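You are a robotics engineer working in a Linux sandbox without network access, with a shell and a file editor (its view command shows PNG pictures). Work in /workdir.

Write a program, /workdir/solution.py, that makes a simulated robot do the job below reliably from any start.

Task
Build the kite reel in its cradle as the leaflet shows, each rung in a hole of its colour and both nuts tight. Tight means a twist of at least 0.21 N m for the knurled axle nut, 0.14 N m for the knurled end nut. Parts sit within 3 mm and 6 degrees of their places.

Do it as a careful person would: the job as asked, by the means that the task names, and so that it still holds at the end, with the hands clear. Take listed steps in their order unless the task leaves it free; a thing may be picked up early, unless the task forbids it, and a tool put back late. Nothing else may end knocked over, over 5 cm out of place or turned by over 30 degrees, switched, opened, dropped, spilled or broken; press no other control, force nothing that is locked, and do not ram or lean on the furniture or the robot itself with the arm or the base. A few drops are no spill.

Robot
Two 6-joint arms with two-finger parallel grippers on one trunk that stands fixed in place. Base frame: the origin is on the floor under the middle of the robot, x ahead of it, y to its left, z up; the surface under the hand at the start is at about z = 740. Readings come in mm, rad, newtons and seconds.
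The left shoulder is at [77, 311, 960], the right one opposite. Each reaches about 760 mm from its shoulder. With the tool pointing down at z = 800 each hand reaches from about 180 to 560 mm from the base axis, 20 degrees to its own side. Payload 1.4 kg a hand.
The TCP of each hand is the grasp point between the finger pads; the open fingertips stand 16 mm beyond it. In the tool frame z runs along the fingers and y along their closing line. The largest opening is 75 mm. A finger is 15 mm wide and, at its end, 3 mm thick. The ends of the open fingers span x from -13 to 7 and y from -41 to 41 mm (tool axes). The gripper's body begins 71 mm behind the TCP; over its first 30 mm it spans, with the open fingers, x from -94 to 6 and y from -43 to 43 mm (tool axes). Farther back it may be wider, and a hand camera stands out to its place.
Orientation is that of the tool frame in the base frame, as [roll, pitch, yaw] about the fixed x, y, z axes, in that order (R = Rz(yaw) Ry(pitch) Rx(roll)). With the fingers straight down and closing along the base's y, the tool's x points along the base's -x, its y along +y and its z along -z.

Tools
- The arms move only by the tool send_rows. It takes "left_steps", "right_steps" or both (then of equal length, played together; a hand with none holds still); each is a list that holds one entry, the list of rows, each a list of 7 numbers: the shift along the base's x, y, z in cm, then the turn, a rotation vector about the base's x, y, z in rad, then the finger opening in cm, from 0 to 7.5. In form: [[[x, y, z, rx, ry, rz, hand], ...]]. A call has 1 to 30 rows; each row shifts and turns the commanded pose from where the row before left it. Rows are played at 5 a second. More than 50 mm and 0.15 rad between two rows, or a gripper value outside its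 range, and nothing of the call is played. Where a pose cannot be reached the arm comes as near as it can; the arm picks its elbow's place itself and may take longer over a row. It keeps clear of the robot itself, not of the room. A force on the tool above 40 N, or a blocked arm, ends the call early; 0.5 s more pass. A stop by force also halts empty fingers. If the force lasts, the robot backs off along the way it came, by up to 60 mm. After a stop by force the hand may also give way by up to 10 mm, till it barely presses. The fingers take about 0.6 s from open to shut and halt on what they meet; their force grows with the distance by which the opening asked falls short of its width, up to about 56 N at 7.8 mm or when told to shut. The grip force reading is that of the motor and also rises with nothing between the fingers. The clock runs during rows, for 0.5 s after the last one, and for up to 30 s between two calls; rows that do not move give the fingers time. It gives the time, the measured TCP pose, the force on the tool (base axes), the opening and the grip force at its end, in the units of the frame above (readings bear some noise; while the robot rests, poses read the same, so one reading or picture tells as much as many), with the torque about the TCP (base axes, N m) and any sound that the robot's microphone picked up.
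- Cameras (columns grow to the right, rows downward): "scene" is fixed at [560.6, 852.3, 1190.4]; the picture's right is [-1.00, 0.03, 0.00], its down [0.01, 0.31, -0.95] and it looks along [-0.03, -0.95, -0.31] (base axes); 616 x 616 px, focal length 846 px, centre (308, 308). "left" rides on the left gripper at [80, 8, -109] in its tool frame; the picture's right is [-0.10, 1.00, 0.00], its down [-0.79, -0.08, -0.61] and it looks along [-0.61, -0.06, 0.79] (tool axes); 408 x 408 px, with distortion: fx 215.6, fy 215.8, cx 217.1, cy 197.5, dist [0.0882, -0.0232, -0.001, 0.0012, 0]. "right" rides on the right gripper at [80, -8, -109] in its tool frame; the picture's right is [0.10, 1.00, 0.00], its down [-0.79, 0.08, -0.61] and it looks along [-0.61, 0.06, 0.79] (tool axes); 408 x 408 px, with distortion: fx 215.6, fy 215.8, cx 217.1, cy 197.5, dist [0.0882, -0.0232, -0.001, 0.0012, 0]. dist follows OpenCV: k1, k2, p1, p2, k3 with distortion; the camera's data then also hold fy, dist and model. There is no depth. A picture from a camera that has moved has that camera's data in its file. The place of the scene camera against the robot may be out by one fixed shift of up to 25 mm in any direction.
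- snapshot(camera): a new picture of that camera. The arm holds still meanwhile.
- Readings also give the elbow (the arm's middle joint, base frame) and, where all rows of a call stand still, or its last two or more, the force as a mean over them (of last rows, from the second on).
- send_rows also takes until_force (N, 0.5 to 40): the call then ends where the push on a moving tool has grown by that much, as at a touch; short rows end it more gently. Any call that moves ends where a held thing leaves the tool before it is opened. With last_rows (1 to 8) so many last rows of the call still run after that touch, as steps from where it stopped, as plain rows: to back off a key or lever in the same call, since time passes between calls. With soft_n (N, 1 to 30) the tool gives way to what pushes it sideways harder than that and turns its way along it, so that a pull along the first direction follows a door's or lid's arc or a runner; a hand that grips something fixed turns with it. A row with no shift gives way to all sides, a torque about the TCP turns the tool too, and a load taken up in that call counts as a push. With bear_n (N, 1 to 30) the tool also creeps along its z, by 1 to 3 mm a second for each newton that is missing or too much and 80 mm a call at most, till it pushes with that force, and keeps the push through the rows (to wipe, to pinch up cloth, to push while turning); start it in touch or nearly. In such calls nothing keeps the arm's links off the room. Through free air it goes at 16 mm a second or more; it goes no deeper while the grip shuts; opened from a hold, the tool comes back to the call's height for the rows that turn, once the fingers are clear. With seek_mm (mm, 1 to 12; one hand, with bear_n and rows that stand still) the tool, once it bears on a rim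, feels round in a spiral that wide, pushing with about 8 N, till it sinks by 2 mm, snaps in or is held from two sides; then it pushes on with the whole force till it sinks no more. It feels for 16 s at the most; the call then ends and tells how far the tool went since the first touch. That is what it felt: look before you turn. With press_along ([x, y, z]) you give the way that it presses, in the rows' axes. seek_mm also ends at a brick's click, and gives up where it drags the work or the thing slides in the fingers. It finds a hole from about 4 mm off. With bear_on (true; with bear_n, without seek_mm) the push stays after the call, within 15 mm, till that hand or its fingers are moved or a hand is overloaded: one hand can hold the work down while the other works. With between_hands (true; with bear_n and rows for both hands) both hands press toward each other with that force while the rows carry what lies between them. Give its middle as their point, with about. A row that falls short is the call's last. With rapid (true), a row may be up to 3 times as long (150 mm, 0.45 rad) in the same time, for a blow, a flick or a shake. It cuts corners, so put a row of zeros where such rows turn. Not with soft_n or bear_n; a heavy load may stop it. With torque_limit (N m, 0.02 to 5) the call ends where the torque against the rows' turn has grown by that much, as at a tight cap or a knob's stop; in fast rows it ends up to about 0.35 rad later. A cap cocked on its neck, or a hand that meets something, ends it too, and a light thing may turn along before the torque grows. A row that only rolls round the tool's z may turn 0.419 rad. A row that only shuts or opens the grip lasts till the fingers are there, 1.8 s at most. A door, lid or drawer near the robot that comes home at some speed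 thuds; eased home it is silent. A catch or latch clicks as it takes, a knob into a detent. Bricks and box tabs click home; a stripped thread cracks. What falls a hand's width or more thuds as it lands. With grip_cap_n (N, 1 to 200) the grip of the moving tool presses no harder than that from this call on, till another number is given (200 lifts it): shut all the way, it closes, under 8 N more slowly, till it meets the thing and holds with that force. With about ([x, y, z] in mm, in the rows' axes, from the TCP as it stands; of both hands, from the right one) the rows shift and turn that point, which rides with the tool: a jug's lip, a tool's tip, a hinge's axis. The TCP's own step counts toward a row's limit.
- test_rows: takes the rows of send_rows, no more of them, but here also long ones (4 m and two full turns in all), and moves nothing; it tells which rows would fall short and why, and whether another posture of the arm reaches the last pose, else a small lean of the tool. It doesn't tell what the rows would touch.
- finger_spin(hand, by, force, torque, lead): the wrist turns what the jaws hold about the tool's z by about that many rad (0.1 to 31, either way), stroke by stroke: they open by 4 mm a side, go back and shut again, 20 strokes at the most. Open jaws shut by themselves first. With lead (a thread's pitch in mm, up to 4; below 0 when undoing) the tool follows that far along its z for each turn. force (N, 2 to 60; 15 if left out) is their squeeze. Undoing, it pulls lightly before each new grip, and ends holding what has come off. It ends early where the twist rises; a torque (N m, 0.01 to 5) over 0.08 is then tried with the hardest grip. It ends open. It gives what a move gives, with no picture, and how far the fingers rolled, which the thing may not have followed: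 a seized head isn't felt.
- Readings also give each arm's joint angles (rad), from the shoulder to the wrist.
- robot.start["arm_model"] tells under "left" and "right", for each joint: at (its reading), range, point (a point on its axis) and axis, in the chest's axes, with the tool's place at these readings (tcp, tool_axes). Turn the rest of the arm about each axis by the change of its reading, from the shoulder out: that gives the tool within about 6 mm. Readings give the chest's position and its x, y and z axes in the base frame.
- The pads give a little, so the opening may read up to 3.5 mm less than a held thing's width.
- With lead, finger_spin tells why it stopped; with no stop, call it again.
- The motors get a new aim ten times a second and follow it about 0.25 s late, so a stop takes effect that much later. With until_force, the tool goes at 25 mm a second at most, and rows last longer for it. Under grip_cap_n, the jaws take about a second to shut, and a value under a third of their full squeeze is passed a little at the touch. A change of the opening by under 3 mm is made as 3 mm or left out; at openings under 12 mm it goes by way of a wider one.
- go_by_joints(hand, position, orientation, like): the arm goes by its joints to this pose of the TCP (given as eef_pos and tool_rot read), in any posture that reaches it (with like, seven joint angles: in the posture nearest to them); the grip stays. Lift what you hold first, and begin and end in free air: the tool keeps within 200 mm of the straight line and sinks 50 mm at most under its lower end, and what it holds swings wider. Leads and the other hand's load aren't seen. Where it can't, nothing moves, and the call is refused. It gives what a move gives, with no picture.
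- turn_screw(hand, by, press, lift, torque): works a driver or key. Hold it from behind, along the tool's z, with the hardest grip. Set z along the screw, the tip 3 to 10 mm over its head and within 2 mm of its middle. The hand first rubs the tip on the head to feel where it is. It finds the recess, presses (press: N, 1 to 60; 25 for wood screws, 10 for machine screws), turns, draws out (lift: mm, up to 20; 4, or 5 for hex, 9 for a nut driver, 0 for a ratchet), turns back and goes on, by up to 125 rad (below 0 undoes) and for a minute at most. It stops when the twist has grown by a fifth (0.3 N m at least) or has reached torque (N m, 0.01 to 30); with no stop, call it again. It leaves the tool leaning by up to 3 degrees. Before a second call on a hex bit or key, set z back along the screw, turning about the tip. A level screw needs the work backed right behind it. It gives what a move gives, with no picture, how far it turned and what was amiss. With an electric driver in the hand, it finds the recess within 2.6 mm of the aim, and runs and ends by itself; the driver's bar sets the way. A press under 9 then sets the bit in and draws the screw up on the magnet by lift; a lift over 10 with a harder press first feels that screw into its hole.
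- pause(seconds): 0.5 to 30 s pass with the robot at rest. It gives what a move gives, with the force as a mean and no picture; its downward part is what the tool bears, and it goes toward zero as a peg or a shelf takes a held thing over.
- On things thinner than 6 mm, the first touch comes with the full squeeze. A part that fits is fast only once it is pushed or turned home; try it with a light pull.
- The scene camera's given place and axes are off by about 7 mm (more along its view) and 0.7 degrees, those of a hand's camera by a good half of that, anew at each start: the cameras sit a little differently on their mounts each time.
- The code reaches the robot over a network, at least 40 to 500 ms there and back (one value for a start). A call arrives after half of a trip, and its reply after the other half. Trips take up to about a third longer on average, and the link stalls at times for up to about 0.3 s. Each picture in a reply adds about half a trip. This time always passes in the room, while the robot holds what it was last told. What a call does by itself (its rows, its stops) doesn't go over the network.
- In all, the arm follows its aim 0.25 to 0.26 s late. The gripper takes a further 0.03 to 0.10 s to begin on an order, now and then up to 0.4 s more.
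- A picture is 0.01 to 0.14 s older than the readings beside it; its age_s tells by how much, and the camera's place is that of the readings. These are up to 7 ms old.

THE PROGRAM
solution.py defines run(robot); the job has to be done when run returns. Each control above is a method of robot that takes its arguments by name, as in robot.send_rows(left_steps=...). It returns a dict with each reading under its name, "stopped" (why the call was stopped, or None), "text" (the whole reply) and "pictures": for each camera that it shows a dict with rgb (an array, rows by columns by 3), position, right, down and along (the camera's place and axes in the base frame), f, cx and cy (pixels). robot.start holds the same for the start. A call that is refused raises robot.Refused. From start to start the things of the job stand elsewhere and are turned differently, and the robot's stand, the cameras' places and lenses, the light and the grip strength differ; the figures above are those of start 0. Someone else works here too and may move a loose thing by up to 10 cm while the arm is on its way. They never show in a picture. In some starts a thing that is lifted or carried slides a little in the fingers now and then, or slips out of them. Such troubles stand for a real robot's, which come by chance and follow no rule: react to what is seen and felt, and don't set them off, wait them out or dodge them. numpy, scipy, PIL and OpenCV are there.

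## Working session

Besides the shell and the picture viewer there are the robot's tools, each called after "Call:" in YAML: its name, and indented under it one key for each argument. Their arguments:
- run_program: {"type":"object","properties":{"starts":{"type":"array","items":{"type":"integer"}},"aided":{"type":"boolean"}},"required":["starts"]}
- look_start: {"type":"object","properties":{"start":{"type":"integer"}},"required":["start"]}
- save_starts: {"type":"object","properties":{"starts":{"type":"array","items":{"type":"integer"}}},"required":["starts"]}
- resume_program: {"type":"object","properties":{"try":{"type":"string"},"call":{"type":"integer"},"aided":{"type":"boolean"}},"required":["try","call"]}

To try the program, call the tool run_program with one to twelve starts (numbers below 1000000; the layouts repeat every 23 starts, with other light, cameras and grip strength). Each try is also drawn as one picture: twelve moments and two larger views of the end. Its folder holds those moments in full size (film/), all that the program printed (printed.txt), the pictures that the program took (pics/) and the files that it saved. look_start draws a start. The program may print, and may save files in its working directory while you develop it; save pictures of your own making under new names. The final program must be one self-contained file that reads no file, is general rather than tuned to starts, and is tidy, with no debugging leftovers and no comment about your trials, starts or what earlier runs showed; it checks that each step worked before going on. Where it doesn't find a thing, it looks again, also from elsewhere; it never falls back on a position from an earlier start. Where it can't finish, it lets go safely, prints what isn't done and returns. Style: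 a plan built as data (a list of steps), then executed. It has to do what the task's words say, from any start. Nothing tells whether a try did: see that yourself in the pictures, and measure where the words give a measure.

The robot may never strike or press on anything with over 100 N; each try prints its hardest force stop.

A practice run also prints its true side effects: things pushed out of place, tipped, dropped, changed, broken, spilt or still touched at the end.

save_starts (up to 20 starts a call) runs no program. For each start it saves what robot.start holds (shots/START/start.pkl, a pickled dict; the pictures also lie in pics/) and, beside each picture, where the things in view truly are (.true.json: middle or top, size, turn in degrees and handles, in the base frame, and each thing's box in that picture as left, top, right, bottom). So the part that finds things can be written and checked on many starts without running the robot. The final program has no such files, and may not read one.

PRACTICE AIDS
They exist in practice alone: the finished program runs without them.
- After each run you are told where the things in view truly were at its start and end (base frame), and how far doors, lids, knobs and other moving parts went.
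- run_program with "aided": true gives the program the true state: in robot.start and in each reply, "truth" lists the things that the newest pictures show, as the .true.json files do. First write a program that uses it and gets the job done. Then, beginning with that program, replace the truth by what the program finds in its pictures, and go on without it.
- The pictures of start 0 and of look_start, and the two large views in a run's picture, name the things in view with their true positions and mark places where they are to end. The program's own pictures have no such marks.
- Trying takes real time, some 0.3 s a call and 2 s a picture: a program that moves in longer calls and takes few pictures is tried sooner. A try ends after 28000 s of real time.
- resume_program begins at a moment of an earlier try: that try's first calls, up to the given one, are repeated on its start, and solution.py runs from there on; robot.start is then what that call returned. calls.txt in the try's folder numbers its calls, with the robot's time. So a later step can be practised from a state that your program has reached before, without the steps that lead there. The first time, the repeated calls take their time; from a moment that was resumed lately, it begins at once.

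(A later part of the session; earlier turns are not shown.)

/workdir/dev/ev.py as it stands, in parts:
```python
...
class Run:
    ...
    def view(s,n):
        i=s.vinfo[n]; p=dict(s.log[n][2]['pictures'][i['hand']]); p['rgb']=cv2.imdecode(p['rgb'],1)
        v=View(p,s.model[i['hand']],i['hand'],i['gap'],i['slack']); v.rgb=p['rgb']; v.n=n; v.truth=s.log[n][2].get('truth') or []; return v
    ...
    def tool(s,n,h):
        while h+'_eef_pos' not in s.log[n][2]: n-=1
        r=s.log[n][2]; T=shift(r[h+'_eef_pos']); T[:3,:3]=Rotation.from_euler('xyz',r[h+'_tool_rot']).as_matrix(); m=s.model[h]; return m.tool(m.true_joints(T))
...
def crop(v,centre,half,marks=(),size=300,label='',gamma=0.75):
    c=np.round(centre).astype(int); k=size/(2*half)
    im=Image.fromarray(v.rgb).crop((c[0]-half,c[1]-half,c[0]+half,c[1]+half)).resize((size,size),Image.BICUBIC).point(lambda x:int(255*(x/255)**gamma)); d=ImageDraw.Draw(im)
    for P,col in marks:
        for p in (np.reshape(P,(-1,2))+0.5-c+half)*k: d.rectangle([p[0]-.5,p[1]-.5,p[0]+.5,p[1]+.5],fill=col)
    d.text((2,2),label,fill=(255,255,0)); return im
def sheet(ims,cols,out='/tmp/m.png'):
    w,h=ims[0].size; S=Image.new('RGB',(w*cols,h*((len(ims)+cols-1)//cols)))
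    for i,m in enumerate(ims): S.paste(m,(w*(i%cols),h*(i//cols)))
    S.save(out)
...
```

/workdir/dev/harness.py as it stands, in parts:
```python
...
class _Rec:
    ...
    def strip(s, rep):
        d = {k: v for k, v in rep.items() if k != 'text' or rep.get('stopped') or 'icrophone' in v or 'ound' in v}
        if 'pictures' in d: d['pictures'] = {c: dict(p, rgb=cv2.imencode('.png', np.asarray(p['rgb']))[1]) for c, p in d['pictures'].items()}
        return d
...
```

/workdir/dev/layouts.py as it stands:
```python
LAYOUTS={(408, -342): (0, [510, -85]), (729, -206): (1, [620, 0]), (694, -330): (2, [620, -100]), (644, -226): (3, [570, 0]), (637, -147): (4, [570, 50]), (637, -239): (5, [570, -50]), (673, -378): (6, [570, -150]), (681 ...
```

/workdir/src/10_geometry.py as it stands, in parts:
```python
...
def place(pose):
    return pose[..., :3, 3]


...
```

Call:
run_program:
  starts: [46,47,49,51,53,56,58,59,61,39,41,44]
  aided: true

```text
start 46: the program ran to its end; ended at 1440 s after 643 calls; force stops 0; side effects: none; picture: runs/024_start46/film.png
truly, at the start (base frame, mm): red rung middle [578.0, 227.0, 782.0], turned -127.0 degrees; green rung middle [552.0, 193.0, 782.0], turned -127.0 degrees; red rung middle [501.0, 126.0, 782.0], turned -127.0 degrees; green rung middle [565.0, 131.0, 782.0], turned -127.0 degrees; red rung middle [591.0, 164.0, 782.0], turned -127.0 degrees; green rung middle [527.0, 160.0, 782.0], turned -127.0 degrees; red rung middle [540.0, 97.0, 782.0], turned -127.0 degrees; green rung middle [616.0, 198.0, 782.0], turned -127.0 degrees; top cheek middle [408.0, -342.0, 752.0], turned -118.0 degrees; hub tube middle [687.0, 112.0, 765.0], turned 105.0 degrees; steel washer middle [362.0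, -144.0, 757.0], turned -139.0 degrees; finger guard middle [707.0, -87.0, 757.0], turned -150.0 degrees; rubber sleeve middle [543.0, -237.0, 775.0], turned 120.0 degrees; nylon washer middle [287.0, -209.0, 757.0], turned -139.0 degrees; knurled axle nut middle [414.0, 20.0, 747.0], turned -8.0 degrees; knurled end nut middle [426.0, -178.0, 749.0], turned -27.0 degrees
truly, at the end (base frame, mm): red rung middle [473.0, -121.0, 817.0], turned -154.0 degrees; green rung middle [510.0, -137.0, 817.0], turned -150.0 degrees; red rung middle [546.0, -48.0, 817.0], turned -154.0 degrees; green rung middle [510.0, -33.0, 817.0], turned -178.0 degrees; red rung middle [473.0, -48.0, 817.0], turned -135.0 degrees; green rung middle [562.0, -85.0, 817.0], turned -85.0 degrees; green rung middle [458.0, -85.0, 817.0], turned -154.0 degrees; top cheek middle [510.0, -85.0, 853.0], turned -90.0 degrees; hub tube middle [510.0, -85.0, 817.0], turned 35.0 degrees; steel washer middle [364.0, -143.0, 757.0], turned -139.0 degrees; finger guard middle [707.0, -87.0, 757.0], turned -150.0 degrees; rubber sleeve middle [543.0, -237.0, 775.0], turned 120.0 degrees; nylon washer middle [289.0, -208.0, 757.0], turned -139.0 degrees; knurled axle nut middle [414.0, 20.0, 747.0], turned -8.0 degrees; knurled end nut middle [426.0, -178.0, 749.0], turned -27.0 degrees; nut board middle [308.0, -192.0, 747.0], turned -139.0 degrees
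Trying again to fit the steel washer: the steel washer is no longer where it was.
Trying again to fit the steel washer: the fingers did not close on the steel washer.
Trying again to fit the steel washer: no arm can bring the steel washer to its place.
Trying again to fit the steel washer: the steel washer is no longer where it was.
Stopped, as no steel washer is to be seen. Not done: fit the steel washer; fit the axle nut; tighten the axle nut; fit the finger guard; fit the rubber sleeve; fit the nylon washer; fit the end nut; tighten the end nut.
calls 643 cpu 166 last step 10

start 47: the simulator could not run this start; take another

start 49: the program ran to its end; ended at 354 s after 151 calls; force stops 1, the hardest at 40 N; side effects: cr rung5 is still touched; cr base is still touched; picture: runs/024_start49/film.png
truly, at the start (base frame, mm): red rung middle [481.0, 275.0, 782.0], turned -88.0 degrees; green rung middle [482.0, 233.0, 782.0], turned -88.0 degrees; red rung middle [485.0, 149.0, 782.0], turned -88.0 degrees; green rung middle [531.0, 193.0, 782.0], turned -88.0 degrees; red rung middle [530.0, 235.0, 782.0], turned -88.0 degrees; green rung middle [483.0, 191.0, 782.0], turned -88.0 degrees; red rung middle [533.0, 151.0, 782.0], turned -88.0 degrees; green rung middle [529.0, 276.0, 782.0], turned -88.0 degrees; top cheek middle [644.0, -226.0, 752.0], turned -108.0 degrees; hub tube middle [579.0, 343.0, 765.0], turned 64.0 degrees; steel washer middle [462.0, -168.0, 757.0], turned -85.0 degrees; finger guard middle [686.0, 147.0, 757.0], turned -97.0 degrees; rubber sleeve middle [401.0, 278.0, 775.0], turned 60.0 degrees; nylon washer middle [471.0, -267.0, 757.0], turned -85.0 degrees; knurled axle nut middle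 [706.0, 36.0, 747.0], turned 2.0 degrees; knurled end nut middle [434.0, -43.0, 749.0], turned 9.0 degrees
truly, at the end (base frame, mm): red rung middle [626.0, 1.0, 819.0], turned -152.0 degrees; green rung middle [482.0, 233.0, 782.0], turned -88.0 degrees; red rung middle [484.0, 149.0, 782.0], turned -88.0 degrees; green rung middle [531.0, 192.0, 782.0], turned -88.0 degrees; red rung middle [530.0, 234.0, 782.0], turned -88.0 degrees; green rung middle [560.0, 20.0, 856.0], turned -26.0 degrees; red rung middle [532.0, 151.0, 782.0], turned -88.0 degrees; green rung middle [529.0, 276.0, 782.0], turned -88.0 degrees; top cheek middle [644.0, -226.0, 752.0], turned -108.0 degrees; hub tube middle [575.0, -2.0, 825.0], turned 28.0 degrees; steel washer middle [462.0, -168.0, 757.0], turned -85.0 degrees; finger guard middle [686.0, 147.0, 757.0], turned -97.0 degrees; rubber sleeve middle [401.0, 278.0, 775.0], turned 60.0 degrees; nylon washer middle [471.0, -267.0, 757.0], turned -85.0 degrees; knurled axle nut middle [706.0, 36.0, 747.0], turned 2.0 degrees; knurled end nut middle [434.0, -43.0, 749.0], turned 9.0 degrees
Trying again to fit the green rung in hole 5: the right arm was stopped in row 4 (right hand): the force on the tool passed its limit at 40 N (the readings are from after the stop); the commanded pose is now the measured one.
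Stopped, as there is no room to set the green rung down. Not done: fit the green rung in hole 5; fit the green rung in hole 7; fit the red rung in hole 4; fit the red rung in hole 0; fit the green rung in hole 3; fit the green rung in hole 1; fit the red rung in hole 2; fit the top cheek; fit the steel washer; fit the axle nut; tighten the axle nut; fit the finger guard; fit the rubber sleeve; fit the nylon washer; fit the end nut; tighten the end nut.
855, in g
    try: r = f(*a, **k)
             ~^^^^^^^^^
  File "solution.py", line 1705, in set_down
    raise Trouble(f"there is no room to set the {kind.name} down")
<run_path>.Trouble: there is no room to set the green rung down

During handling of the above exception, another exception occurred:

Traceback (most recent call last):
  File "solution.py", line 1911, in run
    _R[0] = rec = _Rec(robot); _run(rec)
                               ~~~~^^^^^
  File "solution.py", line 1826, in run
    stand_down(shop)
    ~~~~~~~~~~^^^^^^
  File "solution.py", line 1795, in stand_down
    set_down(shop, arm)
    ~~~~~~~~^^^^^^^^^^^
  File "solution.py", line 1855, in g
    try: r = f(*a, **k)
             ~^^^^^^^^^
  File "solution.py", line 1705, in set_down
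    raise Trouble(f"there is no room to set the {kind.name} down")
<run_path>.Trouble: there is no room to set the green rung down

calls 151 cpu 66 last step 2

start 51: the program ran to its end; ended at 1493 s after 687 calls; force stops 0; side effects: none; picture: runs/024_start51/film.png
truly, at the start (base frame, mm): red rung middle [471.0, 220.0, 782.0], turned -88.0 degrees; green rung middle [473.0, 178.0, 782.0], turned -88.0 degrees; red rung middle [477.0, 94.0, 782.0], turned -88.0 degrees; green rung middle [523.0, 138.0, 782.0], turned -88.0 degrees; red rung middle [521.0, 180.0, 782.0], turned -88.0 degrees; green rung middle [475.0, 136.0, 782.0], turned -88.0 degrees; red rung middle [525.0, 96.0, 782.0], turned -88.0 degrees; green rung middle [519.0, 222.0, 782.0], turned -88.0 degrees; top cheek middle [637.0, -239.0, 752.0], turned 3.0 degrees; hub tube middle [721.0, 182.0, 765.0], turned -129.0 degrees; steel washer middle [427.0, -212.0, 757.0], turned -96.0 degrees; finger guard middle [625.0, 96.0, 757.0], turned -83.0 degrees; rubber sleeve middle [701.0, 271.0, 775.0], turned -179.0 degrees; nylon washer middle [417.0, -311.0, 757.0], turned -96.0 degrees; knurled axle nut middle [461.0, -82.0, 747.0], turned 131.0 degrees; knurled end nut middle [526.0, -353.0, 749.0], turned 83.0 degrees
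truly, at the end (base frame, mm): red rung middle [569.0, 2.0, 817.0], turned -141.0 degrees; green rung middle [607.0, -12.0, 817.0], turned -144.0 degrees; red rung middle [622.0, -49.0, 817.0], turned -53.0 degrees; green rung middle [533.0, -14.0, 817.0], turned -104.0 degrees; red rung middle [518.0, -50.0, 817.0], turned -107.0 degrees; red rung middle [571.0, -102.0, 817.0], turned -100.0 degrees; green rung middle [534.0, -87.0, 817.0], turned -108.0 degrees; top cheek middle [570.0, -50.0, 853.0], turned 1.0 degrees; hub tube middle [569.0, -50.0, 817.0], turned -130.0 degrees; steel washer middle [570.0, -50.0, 867.0], turned -89.0 degrees; finger guard middle [569.0, -50.0, 885.0], turned -118.0 degrees; rubber sleeve middle [569.0, -50.0, 923.0], turned 142.0 degrees; nylon washer middle [570.0, -50.0, 960.0], turned -75.0 degrees; knurled axle nut middle [570.0, -50.0, 876.0], turned 125.0 degrees; knurled end nut middle [570.0, -50.0, 973.0], turned 97.0 degrees; nut board middle [420.0, -286.0, 747.0], turned -96.0 degrees
The reel is built.
calls 687 cpu 101 last step 17

start 53: the program ran to its end; ended at 222 s after 121 calls; force stops 0; side effects: cr rung2 is still touched; picture: runs/024_start53/film.png
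truly, at the start (base frame, mm): red rung middle [454.0, 353.0, 782.0], turned -102.0 degrees; green rung middle [445.0, 312.0, 782.0], turned -102.0 degrees; red rung middle [427.0, 230.0, 782.0], turned -102.0 degrees; green rung middle [483.0, 261.0, 782.0], turned -102.0 degrees; red rung middle [492.0, 302.0, 782.0], turned -102.0 degrees; green rung middle [436.0, 271.0, 782.0], turned -102.0 degrees; red rung middle [474.0, 220.0, 782.0], turned -102.0 degrees; green rung middle [501.0, 343.0, 782.0], turned -102.0 degrees; top cheek middle [681.0, -154.0, 752.0], turned -98.0 degrees; hub tube middle [712.0, 125.0, 765.0], turned 72.0 degrees; steel washer middle [481.0, -115.0, 757.0], turned -93.0 degrees; finger guard middle [625.0, 255.0, 757.0], turned -91.0 degrees; rubber sleeve middle [758.0, 342.0, 775.0], turned -146.0 degrees; nylon washer middle [477.0, -215.0, 757.0], turned -93.0 degrees; knurled axle nut middle [561.0, -264.0, 747.0], turned -16.0 degrees; knurled end nut middle [377.0, -191.0, 749.0], turned 109.0 degrees
truly, at the end (base frame, mm): green rung middle [445.0, 312.0, 782.0], turned -103.0 degrees; red rung middle [617.0, 49.0, 831.0], turned -176.0 degrees; green rung middle [483.0, 261.0, 782.0], turned -103.0 degrees; red rung middle [492.0, 302.0, 782.0], turned -103.0 degrees; green rung middle [436.0, 271.0, 782.0], turned -103.0 degrees; red rung middle [473.0, 220.0, 782.0], turned -103.0 degrees; green rung middle [501.0, 343.0, 782.0], turned -103.0 degrees; top cheek middle [681.0, -154.0, 752.0], turned -98.0 degrees; hub tube middle [570.0, 50.0, 817.0], turned 66.0 degrees; steel washer middle [481.0, -115.0, 757.0], turned -93.0 degrees; finger guard middle [625.0, 255.0, 757.0], turned -91.0 degrees; rubber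 sleeve middle [758.0, 342.0, 775.0], turned -146.0 degrees; nylon washer middle [477.0, -215.0, 757.0], turned -93.0 degrees; knurled axle nut middle [561.0, -264.0, 747.0], turned -16.0 degrees; knurled end nut middle [377.0, -191.0, 749.0], turned 109.0 degrees; crank cheek middle [571.0, 50.0, 863.0], turned -90.0 degrees
Trying again to fit the red rung in hole 2: the left arm cannot reach that far.
Stopped, as there is no room to set the red rung down. Not done: fit the red rung in hole 2; fit the green rung in hole 1; fit the green rung in hole 3; fit the red rung in hole 0; fit the red rung in hole 4; fit the green rung in hole 7; fit the green rung in hole 5; fit the red rung in hole 6; fit the top cheek; fit the steel washer; fit the axle nut; tighten the axle nut; fit the finger guard; fit the rubber sleeve; fit the nylon washer; fit the end nut; tighten the end nut.
ne 1855, in g
    try: r = f(*a, **k)
             ~^^^^^^^^^
  File "solution.py", line 1705, in set_down
    raise Trouble(f"there is no room to set the {kind.name} down")
<run_path>.Trouble: there is no room to set the red rung down

During handling of the above exception, another exception occurred:

Traceback (most recent call last):
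  File "solution.py", line 1911, in run
    _R[0] = rec = _Rec(robot); _run(rec)
                               ~~~~^^^^^
  File "solution.py", line 1826, in run
    stand_down(shop)
    ~~~~~~~~~~^^^^^^
  File "solution.py", line 1795, in stand_down
    set_down(shop, arm)
    ~~~~~~~~^^^^^^^^^^^
  File "solution.py", line 1855, in g
    try: r = f(*a, **k)
             ~^^^^^^^^^
  File "solution.py", line 1705, in set_down
    raise Trouble(f"there is no room to set the {kind.name} down")
<run_path>.Trouble: there is no room to set the red rung down

calls 121 cpu 66 last step 1

start 56: the program did not end by itself; ended at 206 s after 96 calls; force stops 0; side effects: cr hub is still touched; picture: runs/024_start56/film.png
truly, at the start (base frame, mm): red rung middle [475.0, 263.0, 782.0], turned -80.0 degrees; green rung middle [482.0, 221.0, 782.0], turned -80.0 degrees; red rung middle [496.0, 138.0, 782.0], turned -80.0 degrees; green rung middle [537.0, 188.0, 782.0], turned -80.0 degrees; red rung middle [530.0, 229.0, 782.0], turned -80.0 degrees; green rung middle [489.0, 180.0, 782.0], turned -80.0 degrees; red rung middle [544.0, 146.0, 782.0], turned -80.0 degrees; green rung middle [523.0, 271.0, 782.0], turned -80.0 degrees; top cheek middle [707.0, -251.0, 752.0], turned 69.0 degrees; hub tube middle [768.0, 139.0, 765.0], turned 67.0 degrees; steel washer middle [550.0, -153.0, 757.0], turned -92.0 degrees; finger guard middle [653.0, 154.0, 757.0], turned -106.0 degrees; rubber sleeve middle [615.0, 344.0, 775.0], turned -55.0 degrees; nylon washer middle [546.0, -253.0, 757.0], turned -92.0 degrees; knurled axle nut middle [453.0, -213.0, 747.0], turned 102.0 degrees; knurled end nut middle [575.0, -289.0, 757.0], turned -81.0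 degrees
truly, at the end (base frame, mm): red rung middle [475.0, 263.0, 782.0], turned -80.0 degrees; green rung middle [482.0, 221.0, 782.0], turned -80.0 degrees; red rung middle [496.0, 138.0, 782.0], turned -80.0 degrees; green rung middle [537.0, 188.0, 782.0], turned -80.0 degrees; red rung middle [530.0, 229.0, 782.0], turned -80.0 degrees; green rung middle [489.0, 180.0, 782.0], turned -80.0 degrees; red rung middle [544.0, 146.0, 782.0], turned -80.0 degrees; green rung middle [523.0, 271.0, 782.0], turned -80.0 degrees; top cheek middle [707.0, -251.0, 752.0], turned 69.0 degrees; hub tube middle [620.0, 1.0, 899.0], turned 44.0 degrees; steel washer middle [550.0, -153.0, 757.0], turned -92.0 degrees; finger guard middle [653.0, 154.0, 757.0], turned -106.0 degrees; rubber sleeve middle [615.0, 344.0, 775.0], turned -55.0 degrees; nylon washer middle [546.0, -253.0, 757.0], turned -92.0 degrees; knurled axle nut middle [453.0, -213.0, 747.0], turned 102.0 degrees; knurled end nut middle [575.0, -289.0, 757.0], turned -81.0 degrees

start 58: the program ran to its end; ended at 1642 s after 700 calls; force stops 0; side effects: none; picture: runs/024_start58/film.png
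truly, at the start (base frame, mm): red rung middle [467.0, 317.0, 782.0], turned -100.0 degrees; green rung middle [459.0, 276.0, 782.0], turned -100.0 degrees; red rung middle [445.0, 193.0, 782.0], turned -100.0 degrees; green rung middle [500.0, 226.0, 782.0], turned -100.0 degrees; red rung middle [507.0, 268.0, 782.0], turned -100.0 degrees; green rung middle [452.0, 234.0, 782.0], turned -100.0 degrees; red rung middle [492.0, 185.0, 782.0], turned -100.0 degrees; green rung middle [514.0, 309.0, 782.0], turned -100.0 degrees; top cheek middle [681.0, -274.0, 752.0], turned 158.0 degrees; hub tube middle [572.0, 163.0, 765.0], turned 4.0 degrees; steel washer middle [436.0, -127.0, 757.0], turned -68.0 degrees; finger guard middle [661.0, 187.0, 757.0], turned -93.0 degrees; rubber sleeve middle [582.0, 306.0, 775.0], turned -32.0 degrees; nylon washer middle [472.0, -220.0, 757.0], turned -68.0 degrees; knurled axle nut middle [392.0, -12.0, 747.0], turned 11.0 degrees; knurled end nut middle [455.0, 84.0, 749.0], turned -37.0 degrees
truly, at the end (base frame, mm): red rung middle [568.0, 51.0, 817.0], turned -126.0 degrees; green rung middle [605.0, 37.0, 817.0], turned -153.0 degrees; green rung middle [534.0, -38.0, 817.0], turned -112.0 degrees; red rung middle [517.0, -2.0, 817.0], turned -130.0 degrees; red rung middle [571.0, -53.0, 817.0], turned -120.0 degrees; green rung middle [532.0, 35.0, 817.0], turned -127.0 degrees; top cheek middle [569.0, -1.0, 853.0], turned -179.0 degrees; hub tube middle [570.0, -1.0, 817.0], turned -10.0 degrees; steel washer middle [569.0, -1.0, 867.0], turned -48.0 degrees; finger guard middle [570.0, -1.0, 885.0], turned -150.0 degrees; rubber sleeve middle [570.0, -1.0, 923.0], turned -142.0 degrees; nylon washer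 middle [570.0, -1.0, 960.0], turned -52.0 degrees; knurled axle nut middle [570.0, -1.0, 876.0], turned -20.0 degrees; knurled end nut middle [570.0, -1.0, 973.0], turned -40.0 degrees; end cap middle [462.0, 414.0, 759.0], turned -90.0 degrees; rung stand middle [480.0, 250.0, 748.0], turned -100.0 degrees
The reel is built.
calls 700 cpu 102 last step 17

start 59: the program ran to its end; ended at 1812 s after 741 calls; force stops 0; side effects: none; picture: runs/024_start59/film.png
truly, at the start (base frame, mm): red rung middle [477.0, 322.0, 782.0], turned -86.0 degrees; green rung middle [479.0, 280.0, 782.0], turned -86.0 degrees; red rung middle [484.0, 196.0, 782.0], turned -86.0 degrees; green rung middle [530.0, 241.0, 782.0], turned -86.0 degrees; red rung middle [527.0, 283.0, 782.0], turned -86.0 degrees; green rung middle [482.0, 238.0, 782.0], turned -86.0 degrees; red rung middle [532.0, 199.0, 782.0], turned -86.0 degrees; green rung middle [525.0, 325.0, 782.0], turned -86.0 degrees; top cheek middle [684.0, -212.0, 752.0], turned -150.0 degrees; hub tube middle [725.0, 129.0, 765.0], turned -41.0 degrees; steel washer middle [514.0, -166.0, 757.0], turned -98.0 degrees; finger guard middle [647.0, 202.0, 757.0], turned -96.0 degrees; rubber sleeve middle [737.0, 77.0, 775.0], turned 53.0 degrees; nylon washer middle [501.0, -265.0, 757.0], turned -98.0 degrees; knurled axle nut middle [421.0, -36.0, 747.0], turned 168.0 degrees; knurled end nut middle [389.0, -163.0, 749.0], turned 75.0 degrees
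truly, at the end (base frame, mm): red rung middle [567.0, 52.0, 817.0], turned -127.0 degrees; red rung middle [621.0, 2.0, 817.0], turned -60.0 degrees; green rung middle [534.0, -38.0, 817.0], turned -106.0 degrees; red rung middle [517.0, -2.0, 817.0], turned -102.0 degrees; green rung middle [607.0, -35.0, 817.0], turned -83.0 degrees; red rung middle [571.0, -52.0, 817.0], turned -111.0 degrees; green rung middle [531.0, 35.0, 817.0], turned -112.0 degrees; top cheek middle [569.0, 0.0, 853.0], turned -133.0 degrees; hub tube middle [569.0, 0.0, 817.0], turned -65.0 degrees; steel washer middle [570.0, 0.0, 867.0], turned -76.0 degrees; finger guard middle [569.0, 0.0, 885.0], turned -151.0 degrees; rubber sleeve middle [569.0, -1.0, 923.0], turned 46.0 degrees; nylon washer middle [569.0, 0.0, 960.0], turned -55.0 degrees; knurled axle nut middle [569.0, 0.0, 876.0], turned 132.0 degrees; knurled end nut middle [569.0, 0.0, 973.0], turned 94.0 degrees; end cap middle [462.0, 414.0, 759.0], turned -90.0 degrees
Trying again to fit the end nut: the end nut is no longer where it was.
The reel is built.
calls 741 cpu 101 last step 17

start 61: the program ran to its end; ended at 1585 s after 708 calls; force stops 0; side effects: none; picture: runs/024_start61/film.png
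truly, at the start (base frame, mm): red rung middle [530.0, 299.0, 782.0], turned -106.0 degrees; green rung middle [519.0, 259.0, 782.0], turned -106.0 degrees; red rung middle [496.0, 178.0, 782.0], turned -106.0 degrees; green rung middle [553.0, 205.0, 782.0], turned -106.0 degrees; red rung middle [565.0, 245.0, 782.0], turned -106.0 degrees; green rung middle [507.0, 218.0, 782.0], turned -106.0 degrees; red rung middle [542.0, 165.0, 782.0], turned -106.0 degrees; green rung middle [576.0, 286.0, 782.0], turned -106.0 degrees; top cheek middle [757.0, -238.0, 752.0], turned 107.0 degrees; hub tube middle [432.0, 203.0, 765.0], turned -116.0 degrees; steel washer middle [512.0, -134.0, 757.0], turned -103.0 degrees; finger guard middle [667.0, 156.0, 757.0], turned -92.0 degrees; rubber sleeve middle [663.0, 337.0, 775.0], turned 23.0 degrees; nylon washer middle [489.0, -231.0, 757.0], turned -103.0 degrees; knurled axle nut middle [449.0, -5.0, 747.0], turned -131.0 degrees; knurled end nut middle [606.0, -215.0, 749.0], turned -30.0 degrees
truly, at the end (base frame, mm): red rung middle [619.0, 52.0, 817.0], turned -130.0 degrees; green rung middle [656.0, 38.0, 817.0], turned -150.0 degrees; green rung middle [584.0, -38.0, 817.0], turned -118.0 degrees; red rung middle [568.0, -1.0, 817.0], turned -126.0 degrees; red rung middle [621.0, -52.0, 817.0], turned -130.0 degrees; green rung middle [582.0, 36.0, 817.0], turned -132.0 degrees; top cheek middle [620.0, 0.0, 853.0], turned 136.0 degrees; hub tube middle [619.0, 0.0, 817.0], turned -142.0 degrees; steel washer middle [620.0, 0.0, 867.0], turned -88.0 degrees; finger guard middle [620.0, 0.0, 885.0], turned -52.0 degrees; rubber sleeve middle [619.0, 0.0, 923.0], turned -10.0 degrees; nylon washer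 middle [620.0, 0.0, 960.0], turned -79.0 degrees; knurled axle nut middle [620.0, 0.0, 876.0], turned -168.0 degrees; knurled end nut middle [620.0, 0.0, 973.0], turned -47.0 degrees; nut board middle [495.0, -207.0, 747.0], turned -103.0 degrees; end cap middle [512.0, 414.0, 759.0], turned -90.0 degrees
The reel is built.
calls 708 cpu 108 last step 17

start 39: the program ran to its end; ended at 1364 s after 669 calls; force stops 0; side effects: cr ring is still touched; picture: runs/024_start39/film.png
truly, at the start (base frame, mm): red rung middle [490.0, 360.0, 782.0], turned -90.0 degrees; green rung middle [490.0, 318.0, 782.0], turned -90.0 degrees; red rung middle [490.0, 234.0, 782.0], turned -90.0 degrees; green rung middle [538.0, 276.0, 782.0], turned -90.0 degrees; red rung middle [538.0, 318.0, 782.0], turned -90.0 degrees; green rung middle [490.0, 276.0, 782.0], turned -90.0 degrees; red rung middle [538.0, 234.0, 782.0], turned -90.0 degrees; green rung middle [538.0, 360.0, 782.0], turned -90.0 degrees; top cheek middle [680.0, -191.0, 752.0], turned -101.0 degrees; hub tube middle [727.0, 159.0, 765.0], turned -44.0 degrees; steel washer middle [513.0, -97.0, 757.0], turned -85.0 degrees; finger guard middle [626.0, 216.0, 757.0], turned -93.0 degrees; rubber sleeve middle [425.0, 318.0, 775.0], turned -87.0 degrees; nylon washer middle [521.0, -197.0, 757.0], turned -85.0 degrees; knurled axle nut middle [405.0, 26.0, 747.0], turned 62.0 degrees; knurled end nut middle [417.0, -163.0, 749.0], turned -81.0 degrees
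truly, at the end (base frame, mm): red rung middle [571.0, -1.0, 817.0], turned -92.0 degrees; green rung middle [533.0, 87.0, 817.0], turned -125.0 degrees; red rung middle [518.0, 50.0, 817.0], turned -101.0 degrees; green rung middle [607.0, 14.0, 817.0], turned -93.0 degrees; red rung middle [569.0, 103.0, 817.0], turned -112.0 degrees; green rung middle [534.0, 13.0, 817.0], turned -133.0 degrees; top cheek middle [570.0, 51.0, 853.0], turned -89.0 degrees; hub tube middle [570.0, 51.0, 817.0], turned -81.0 degrees; steel washer middle [570.0, 51.0, 867.0], turned -61.0 degrees; finger guard middle [570.0, 50.0, 885.0], turned -133.0 degrees; rubber sleeve middle [570.0, 50.0, 923.0], turned -114.0 degrees; nylon washer middle [573.0, 48.0, 985.0], turned -58.0 degrees; knurled axle nut middle [570.0, 50.0, 876.0], turned 32.0 degrees; knurled end nut middle [417.0, -163.0, 749.0], turned -81.0 degrees; crank cheek middle [570.0, 50.0, 863.0], turned -89.0 degrees; nut board middle [519.0, -172.0, 747.0], turned -85.0 degrees
Trying again to fit the nylon washer: the nylon washer does not go in.
Stopped, as there is no room to set the nylon washer down. Not done: fit the nylon washer; fit the end nut; tighten the end nut.
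 in g
    try: r = f(*a, **k)
             ~^^^^^^^^^
  File "solution.py", line 1705, in set_down
    raise Trouble(f"there is no room to set the {kind.name} down")
<run_path>.Trouble: there is no room to set the nylon washer down

During handling of the above exception, another exception occurred:

Traceback (most recent call last):
  File "solution.py", line 1911, in run
    _R[0] = rec = _Rec(robot); _run(rec)
                               ~~~~^^^^^
  File "solution.py", line 1826, in run
    stand_down(shop)
    ~~~~~~~~~~^^^^^^
  File "solution.py", line 1795, in stand_down
    set_down(shop, arm)
    ~~~~~~~~^^^^^^^^^^^
  File "solution.py", line 1855, in g
    try: r = f(*a, **k)
             ~^^^^^^^^^
  File "solution.py", line 1705, in set_down
    raise Trouble(f"there is no room to set the {kind.name} down")
<run_path>.Trouble: there is no room to set the nylon washer down

calls 669 cpu 109 last step 15

start 41: the program ran to its end; ended at 826 s after 381 calls; force stops 0; side effects: cr cheek is still touched; picture: runs/024_start41/film.png
truly, at the start (base frame, mm): red rung middle [498.0, 180.0, 782.0], turned -105.0 degrees; green rung middle [487.0, 139.0, 782.0], turned -105.0 degrees; red rung middle [465.0, 58.0, 782.0], turned -105.0 degrees; green rung middle [522.0, 86.0, 782.0], turned -105.0 degrees; red rung middle [533.0, 127.0, 782.0], turned -105.0 degrees; green rung middle [476.0, 99.0, 782.0], turned -105.0 degrees; red rung middle [511.0, 46.0, 782.0], turned -105.0 degrees; green rung middle [544.0, 167.0, 782.0], turned -105.0 degrees; top cheek middle [700.0, -305.0, 752.0], turned -90.0 degrees; hub tube middle [762.0, 197.0, 765.0], turned 26.0 degrees; steel washer middle [470.0, -157.0, 757.0], turned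 -89.0 degrees; finger guard middle [679.0, 62.0, 757.0], turned -89.0 degrees; rubber sleeve middle [622.0, 239.0, 775.0], turned -16.0 degrees; nylon washer middle [473.0, -257.0, 757.0], turned -89.0 degrees; knurled axle nut middle [430.0, -19.0, 747.0], turned 5.0 degrees; knurled end nut middle [546.0, -247.0, 749.0], turned 125.0 degrees
truly, at the end (base frame, mm): red rung middle [619.0, -48.0, 817.0], turned -156.0 degrees; green rung middle [656.0, -63.0, 817.0], turned -134.0 degrees; red rung middle [671.0, -99.0, 817.0], turned -79.0 degrees; green rung middle [583.0, -136.0, 817.0], turned -126.0 degrees; red rung middle [568.0, -100.0, 817.0], turned -140.0 degrees; green rung middle [656.0, -136.0, 817.0], turned -101.0 degrees; red rung middle [620.0, -151.0, 817.0], turned -129.0 degrees; green rung middle [583.0, -63.0, 817.0], turned -142.0 degrees; top cheek middle [623.0, -98.0, 993.0], turned -90.0 degrees; hub tube middle [620.0, -99.0, 817.0], turned -7.0 degrees; steel washer middle [470.0, -157.0, 757.0], turned -89.0 degrees; finger guard middle [679.0, 62.0, 757.0], turned -89.0 degrees; rubber sleeve middle [622.0, 239.0, 775.0], turned -16.0 degrees; nylon washer middle [473.0, -257.0, 757.0], turned -89.0 degrees; knurled axle nut middle [430.0, -19.0, 747.0], turned 5.0 degrees; knurled end nut middle [546.0, -247.0, 749.0], turned 125.0 degrees
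Trying again to fit the top cheek: the left camera finds no place to watch from.
Stopped, as there is no room to set the top cheek down. Not done: fit the top cheek; fit the steel washer; fit the axle nut; tighten the axle nut; fit the finger guard; fit the rubber sleeve; fit the nylon washer; fit the end nut; tighten the end nut.
 1855, in g
    try: r = f(*a, **k)
             ~^^^^^^^^^
  File "solution.py", line 1705, in set_down
    raise Trouble(f"there is no room to set the {kind.name} down")
<run_path>.Trouble: there is no room to set the top cheek down

During handling of the above exception, another exception occurred:

Traceback (most recent call last):
  File "solution.py", line 1911, in run
    _R[0] = rec = _Rec(robot); _run(rec)
                               ~~~~^^^^^
  File "solution.py", line 1826, in run
    stand_down(shop)
    ~~~~~~~~~~^^^^^^
  File "solution.py", line 1795, in stand_down
    set_down(shop, arm)
    ~~~~~~~~^^^^^^^^^^^
  File "solution.py", line 1855, in g
    try: r = f(*a, **k)
             ~^^^^^^^^^
  File "solution.py", line 1705, in set_down
    raise Trouble(f"there is no room to set the {kind.name} down")
<run_path>.Trouble: there is no room to set the top cheek down

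calls 381 cpu 94 last step 9

start 44: the program ran to its end; ended at 764 s after 383 calls; force stops 0; side effects: cr cheek is still touched; picture: runs/024_start44/film.png
truly, at the start (base frame, mm): red rung middle [496.0, 182.0, 782.0], turned -107.0 degrees; green rung middle [484.0, 142.0, 782.0], turned -107.0 degrees; red rung middle [460.0, 62.0, 782.0], turned -107.0 degrees; green rung middle [518.0, 88.0, 782.0], turned -107.0 degrees; red rung middle [530.0, 128.0, 782.0], turned -107.0 degrees; green rung middle [472.0, 102.0, 782.0], turned -107.0 degrees; red rung middle [506.0, 48.0, 782.0], turned -107.0 degrees; green rung middle [542.0, 169.0, 782.0], turned -107.0 degrees; top cheek middle [658.0, -314.0, 752.0], turned 96.0 degrees; hub tube middle [729.0, -115.0, 765.0], turned 173.0 degrees; steel washer middle [486.0, -257.0, 757.0], turned -92.0 degrees; finger guard middle [638.0, 67.0, 757.0], turned -92.0 degrees; rubber sleeve middle [725.0, 185.0, 775.0], turned -137.0 degrees; nylon washer middle [483.0, -357.0, 757.0], turned -92.0 degrees; knurled axle nut middle [423.0, -107.0, 747.0], turned 172.0 degrees; knurled end nut middle [541.0, -210.0, 749.0], turned -149.0 degrees
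truly, at the end (base frame, mm): red rung middle [570.0, -151.0, 817.0], turned -133.0 degrees; green rung middle [606.0, -63.0, 817.0], turned -143.0 degrees; red rung middle [621.0, -99.0, 817.0], turned -62.0 degrees; green rung middle [533.0, -63.0, 817.0], turned -111.0 degrees; red rung middle [517.0, -99.0, 817.0], turned -113.0 degrees; green rung middle [606.0, -136.0, 817.0], turned -120.0 degrees; red rung middle [569.0, -47.0, 817.0], turned -149.0 degrees; green rung middle [533.0, -136.0, 817.0], turned 180.0 degrees; top cheek middle [570.0, -99.0, 990.0], turned 89.0 degrees; hub tube middle [569.0, -100.0, 817.0], turned 156.0 degrees; steel washer middle [486.0, -257.0, 757.0], turned -92.0 degrees; finger guard middle [638.0, 67.0, 757.0], turned -92.0 degrees; rubber sleeve middle [725.0, 185.0, 775.0], turned -137.0 degrees; nylon washer middle [483.0, -357.0, 757.0], turned -92.0 degrees; knurled axle nut middle [423.0, -107.0, 747.0], turned 172.0 degrees; knurled end nut middle [541.0, -210.0, 749.0], turned -149.0 degrees
Trying again to fit the green rung in hole 1: the green rung is no longer where it was.
Trying again to fit the top cheek: the left camera finds no place to watch from.
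Stopped, as there is no room to set the top cheek down. Not done: fit the top cheek; fit the steel washer; fit the axle nut; tighten the axle nut; fit the finger guard; fit the rubber sleeve; fit the nylon washer; fit the end nut; tighten the end nut.
 1855, in g
    try: r = f(*a, **k)
             ~^^^^^^^^^
  File "solution.py", line 1705, in set_down
    raise Trouble(f"there is no room to set the {kind.name} down")
<run_path>.Trouble: there is no room to set the top cheek down

During handling of the above exception, another exception occurred:

Traceback (most recent call last):
  File "solution.py", line 1911, in run
    _R[0] = rec = _Rec(robot); _run(rec)
                               ~~~~^^^^^
  File "solution.py", line 1826, in run
    stand_down(shop)
    ~~~~~~~~~~^^^^^^
  File "solution.py", line 1795, in stand_down
    set_down(shop, arm)
    ~~~~~~~~^^^^^^^^^^^
  File "solution.py", line 1855, in g
    try: r = f(*a, **k)
             ~^^^^^^^^^
  File "solution.py", line 1705, in set_down
    raise Trouble(f"there is no room to set the {kind.name} down")
<run_path>.Trouble: there is no room to set the top cheek down

calls 383 cpu 93 last step 9
```

```bash
cd /workdir; tail -3 runs/024_start56/calls.txt; ls runs/024_start56; cat > /tmp/t.py <<'EOF'
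__name__='x'; exec(open('/workdir/dev/ev.py').read())
for name in sys.argv[1:]:
    r=Run(name); out=[]; last=0
    for n,(nm,kw,rep) in sorted(r.log.items()):
        if 'torque_limit' in kw:
            h=[k for k in kw if k.endswith('_steps')][0][:-6]
            if n-last>4: out.append('\n  %s %d rows grip %.0f:'%(h,len(kw[h+'_steps'][0]),r.log[n-1][2][h+'_finger_force']))
            last=n; out.append('%d'%round(100*rep[h+'_moment'][2])+('[%s]'%rep['stopped'].split(' (')[0][-2:].strip() if rep['stopped'] else ''))
            if rep['stopped']: txt=rep['stopped']
    print(name,' '.join(out))
print(txt)
EOF
python /tmp/t.py 024_start51 024_start58 024_start59 024_start61 024_start39; python dev/ev.py 024_start49 1 3 | cut -c1-700; python dev/ev.py 024_start53 1 3 | cut -c1-500
```

```text
94 203.4 s send_rows
95 204.5 s send_rows
96 205.7 s send_rows
calls.txt
film
film.png
pics
printed.txt
solution.py
024_start51 
  right 14 rows grip 54: 7 8 1 5 8 9 7 6 6 12 3 7 5 10 8 6 5 2 5 11 -3[14] -23[3] 
  right 14 rows grip 34: 4 6 7 5 8 6 7 5 9 7 8 5 8 5 6 10 8 6 1 6 -7[12] -12[3]
024_start58 
  left 14 rows grip 45: 6 5 -1 4 4 3 5 6 5 4 9 10 5 6 2 -1 1 -2 11 4 -11[11] -6[3] 
  left 14 rows grip 33: 6 4 8 9 3 3 3 6 8 5 6 3 1 4 -6 7 6 6 6 6 -11[9] -16[2]
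024_start59 
  right 14 rows grip 46: 8 3 9 6 3 7 11 5 9 6 7 2 5 2 9 2 6 6 4 6 -5[12] -5[3] 
  right 14 rows grip 34: 7 6 4 1 9 6 4 4 8 5 6 4 1 3 5 5 5 6 6 7 -18[10] -26[3]
024_start61 
  right 14 rows grip 47: 5 4 4 0 2 2 7 4 4 5 5 6 -1 1 10 4 6 -6[3] 4 8 4 -8[11] -6[2] 
  right 12 rows grip 34: 4 8 4 5 3 3 5 6 4 2 8 3 4 12 3 5 6 5 5 6 5 8 4 13 -5[4] -2[3]
024_start39 
  left 14 rows grip 51: 9 5 0 8 5 7 8 10 -3 4 4 6 7 5 7 7 6 7 7 7 -8[14] -4[3]
stopped in row 3 (left hand): the torque grew by the amount asked; the commanded pose is now the measured one
1@101 red rung in hole 6: R0.40(1.3,-1.1,-0.7) R0.40(1.5,-1.1,-0.7) |l gap12.7| L0.58/0.57 m3.7 t1/0 e(0.1,-1.3,-0.8) L0.58/0.56 m0.6 t1/0 e(0.0,-0.5,-0.7) v5.4 W-3.2 L0.59/0.42 m1.0 t2/1 e(-0.1,-1.5,-2.8) HOME S0.56(-0.5,-0.6,0.1) dz0.1 t0
2@132 green rung in hole 5: R0.51(2.1,0.9,0.2) R0.53(3.6,1.4,0.1) |r gap12.4| L0.54/0.11 m39.1 t4/5 e(7.8,-14.9,-8.5) TEXT@150[stopped in row 4 (right hand): the force on the tool passed its limit at 40 N (the readings are from after the] !!put@150:Stopped('the right arm was stopped in row 4 (right hand): the force on !!set_down@151:Trouble('there is no room to set the green rung down') !!set_down@151:Trouble('there is no room to set the green rung down')
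1@102 red rung in hole 2: R0.62(-0.6,0.4,0.2) R0.61(0.2,1.1,-2.1) |l gap12.7| L0.59/0.50 m5.5 t0/1 e(3.8,2.0,-0.9) L0.57/0.47 m4.7 t0/1 e(6.0,1.6,-0.1) !!put@120:Trouble('the left arm cannot reach that far') !!set_down@121:Trouble('there is no room to set the red rung down') !!set_down@121:Trouble('there is no room to set the red rung down')
```

```bash
cd /workdir; cat > /tmp/c.py <<'EOF'
__name__='x'; exec(open('/workdir/dev/ev.py').read())
r=Run('024_start49'); print(place(r.disc), {h:r.model[h].errors[6:9].round(1).tolist() for h in r.model},{h:np.degrees(r.model[h].errors[:6]).round(1).tolist() for h in r.model})
for n in range(140,152):
    nm,kw,rep=r.log[n]
    if nm=='send_rows':
        h=[k for k in kw if k.endswith('_steps')][0][:-6]; T=r.tool(n,h); print(n,h,len(kw[h+'_steps'][0]),place(T),'hd %.0f'%np.degrees(np.arctan2(T[1,2],T[0,2])),rep[h+'_force'],np.round(rep[h+'_joint angles'],2).tolist())
v=[r.view(n) for n in r.vinfo if n>144]
sheet([crop(x,np.array([204,204]),204,(),500,str(x.n)) for x in v],2)
EOF
python /tmp/c.py
```

```text
[563.    6.8 792.7] {'right': [0.0, -0.0, -1.6], 'left': [-4.3, 2.5, -3.4]} {'right': [-0.0, -0.4, -0.3, 1.5, -0.9, 4.3], 'left': [0.8, -0.8, -0.3, 1.5, 0.7, 0.6]}
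140 right 5 [474.5 198.9 829.3] hd 9 [0.3, 0.3, -1.2] [1.02, 1.18, 0.0, 0.82, 0.3, 2.28, 0.48]
141 right 30 [433.1 201.8 895.9] hd 9 [2.2, 3.3, 0.4] [1.08, 1.01, 0.0, 0.89, 0.44, 2.33, 0.54]
142 right 2 [433.1 201.8 895.7] hd 9 [0.9, 2.9, -0.2] [1.08, 1.01, 0.0, 0.89, 0.44, 2.33, 0.54]
143 right 30 [501.5 105.2 877.9] hd 26 [1.2, 2.4, -0.2] [0.81, 0.74, 0.0, 1.51, -0.12, 1.89, 0.13]
144 right 30 [558.5  26.  866.6] hd 48 [-10.6, 3.4, 3.2] [0.51, 0.74, 0.0, 1.59, -0.23, 1.31, -0.23]
145 right 14 [558.1  16.4 867.7] hd 68 [-25.1, 12.3, 7.9] [0.41, 0.8, 0.0, 1.49, -0.12, 0.91, -0.45]
146 left 1 [ 285.1  302.5 1028. ] hd -1 [-0.1, 0.3, -1.0] [0.01, -0.24, 0.0, 1.83, 1.24, 1.58, 0.0]
147 left 18 [620.4  51.2 883.7] hd -59 [0.6, 0.2, 0.3] [0.3, 0.92, 0.0, 1.13, 0.22, 0.98, -0.33]
150 right 11 [552.9  21.2 871.7] hd 75 [-3.8, 1.2, 2.5] [0.39, 0.82, 0.0, 1.44, -0.08, 0.78, -0.54]
151 left 18 [ 285.3  302.9 1026.8] hd -0 [-0.1, 0.0, 0.4] [0.01, -0.24, 0.0, 1.84, 1.24, 1.58, 0.0]
```

View /tmp/m.png

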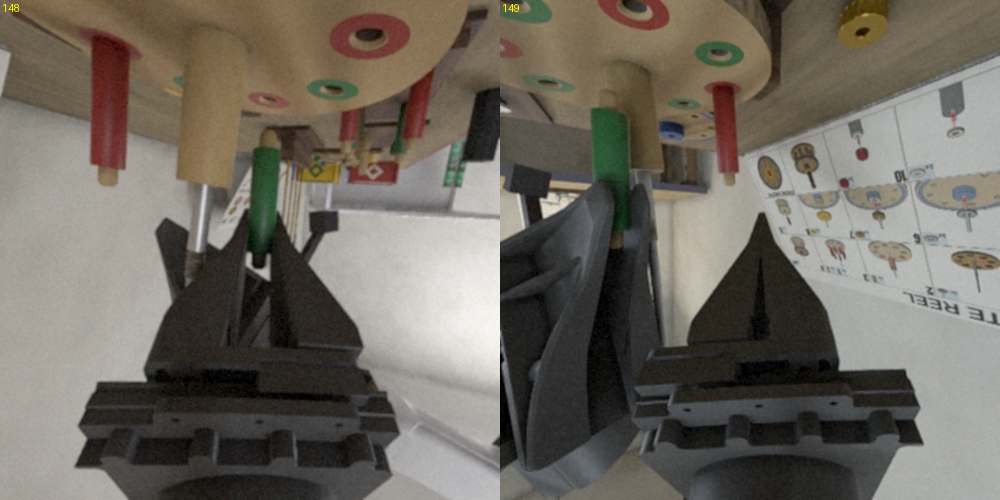

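```bash
cd /workdir; cat > /tmp/c.py <<'EOF'
__name__='x'; exec(open('/workdir/dev/ev.py').read())
r=Run('024_start49')
for n in (140,141,142,143):
    nm,kw,rep=r.log[n]; R=np.array(kw['right_steps'][0]); print(n,(10*R[:,:3].sum(0)),'clock %.1f'%rep['clock'],rep['stopped'],[k for k in rep if 'left' not in k and 'right' not in k and 'chest' not in k])
R=np.vstack([r.log[n][1]['right_steps'][0] for n in (141,142)]); print((np.cumsum(10*R[:,:3],0)+place(r.tool(140,'right')))[::3].round().tolist())
r=Run('024_start53'); print(place(r.disc),r.model['left'].errors[6:9],np.degrees(r.model['left'].errors[:6]))
for n in range(108,121):
    nm,kw,rep=r.log[n]
    if 'left_steps' in kw: print(n,place(r.tool(n,'left')),np.round(rep['left_joint angles'],2).tolist(),10*np.array(kw['left_steps'][0])[:,:3].sum(0))
EOF
python /tmp/c.py; python dev/ev.py 024_start46 10 10 | cut -c1-900; python dev/ev.py 024_start39 15 15 | cut -c1-1300
```

```text
140 [-0.1 -0.1 32. ] clock 314.1 None ['stopped', 'clock', 'truth', 'pictures']
141 [ 128.2 -233.4   31.6] clock 318.2 None ['stopped', 'clock', 'truth', 'pictures']
142 [0. 0. 0.] clock 319.6 None ['stopped', 'clock', 'truth', 'pictures']
143 [ 71.  -97.9 -17.6] clock 326.6 None ['stopped', 'clock', 'truth', 'pictures']
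[[470.0, 200.0, 835.0], [437.0, 202.0, 888.0], [428.0, 197.0, 908.0], [462.0, 157.0, 898.0], [499.0, 81.0, 888.0], [509.0, -5.0, 884.0], [496.0, -65.0, 884.0], [495.0, -76.0, 884.0], [541.0, -58.0, 879.0], [590.0, -39.0, 866.0], [603.0, -35.0, 861.0]]
[573.8  52.4 792.7] [18.2 -0.4 -5.9] [ 0.3 -0.3 -1.   4.5 -0.4  1.2]
109 [419.3 235.6 799.7] [0.19, 0.3, 0.0, 2.82, -1.06, 1.55, 0.01] [0. 0. 0.]
110 [419.4 235.1 832.3] [0.19, 0.09, 0.0, 2.8, -0.83, 1.56, 0.01] [ 0.4 -0.1 31.3]
111 [625.7  64.7 864.4] [0.22, 1.16, 0.0, 0.66, 0.79, 0.62, -1.01] [ 208.2 -172.    26.5]
112 [625.9  63.5 863.5] [0.22, 1.17, 0.0, 0.65, 0.79, 0.62, -1.01] [ 0.  -0.6 -0.8]
113 [623.8  64.9 850.9] [0.22, 1.19, 0.0, 0.66, 0.78, 0.61, -1.03] [ -0.9   1.6 -10.7]
117 [629.4  65.3 855.6] [0.22, 1.24, 0.0, 0.54, 0.85, 0.61, -1.04] [5.7 0.5 4.3]
118 [628.5  65.6 850.8] [0.22, 1.25, 0.0, 0.55, 0.85, 0.61, -1.03] [-0.1  0.1 -3.5]
10@380 steel washer: R0.22(4.4,2.9,1.6) !!take@384:Lost('the steel washer is no longer where it was') STOCK@432[] R0.38(-73.3,-68.4,2.3) R0.39(-72.1,-68.6,2.4) !!take@443:Lost('the fingers did not close on the steel washer') STOCK@507[] STOCK@553[] R0.13(0.3,-0.8,-0.3) !!take@557:Lost('the steel washer is no longer where it was') STOCK@643['steel washer']
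15@556 nylon washer: R0.61(-2.8,-0.3,0.2) R0.74(-3.9,-1.6,-0.1) |r gap20.9| L0.66/0.72 m4.5 t1/1 e(-1.5,-1.0,0.1) L0.70/0.72 m0.5 t1/1 e(-1.5,-2.1,0.3) v11.6 v11.0 v10.7 W10.7 nothome L0.31/0.73 m1.4 t5/2 e(0.5,-3.0,-4.8) L0.34/0.72 m2.6 t1/2 e(1.3,-2.1,-5.7) L0.36/0.73 m1.5 t0/2 e(0.5,-3.1,4.0) L0.30/0.72 m5.8 t1/2 e(-4.8,-6.6,-5.0) L0.39/0.72 m4.8 t4/2 e(3.8,-0.8,-5.5) L0.59/0.72 m1.9 t10/2 e(-0.4,-2.9,-0.9) L0.28/0.73 m2.1 t13/2 e(0.5,-2.7,-4.5) L0.31/0.72 m1.1 t9/2 e(0.1,-3.5,-5.0) L0.28/0.72 m4.7 t19/2 e(2.8,-1.3,-4.0) L0.52/0.75 m1.7 t1/6 e(-2.3,-1.1,-1.0) v12.8 v12.3 v12.6 W12.6 nothome L0.53/0.73 m2.1 t1/6 e(-3.0,-2.4,-1.2) v12.2 v13.2 v12.9 W12.9 nothome L0.62/0.74 m2.8 t1/6 e(-4.7,-0.7,-1.1) L0.58/0.73 m2.4 t1/6 e(-4.2,-0.8,-1.4) v12.8 v11.9 v12.1 W12.1 nothome L0.56/0.76 m3.0 t1/6 e(-4.1,-1.1,-1.1) L0.58/0.74 m1.9 t1/6 e(-3.1,-2.1,-1.2) v12.6 v12.9 v13.0 W13.0 nothome L0.64/0.73 m3.4 t1/6 e(-3.9,-0.6,-1.1) L0.62/0.75 m0.6 t1/6 e(-4.2,-0.6,-1.9) v12.5 v13.7 v12.6 W12.6 nothome L0.62/0.73 m1.3 t1/6 e(-4.1,-0.6,-1.0) v12.1 v13.2 v13.0 W13.0 nothome !!put@668:Trouble('the nylon washer does not go in') !!set_down@669:Trouble('there is no room to set the nylon washer down') !!set_down@669:Trouble('there is no room to set the nylon washer down')
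```

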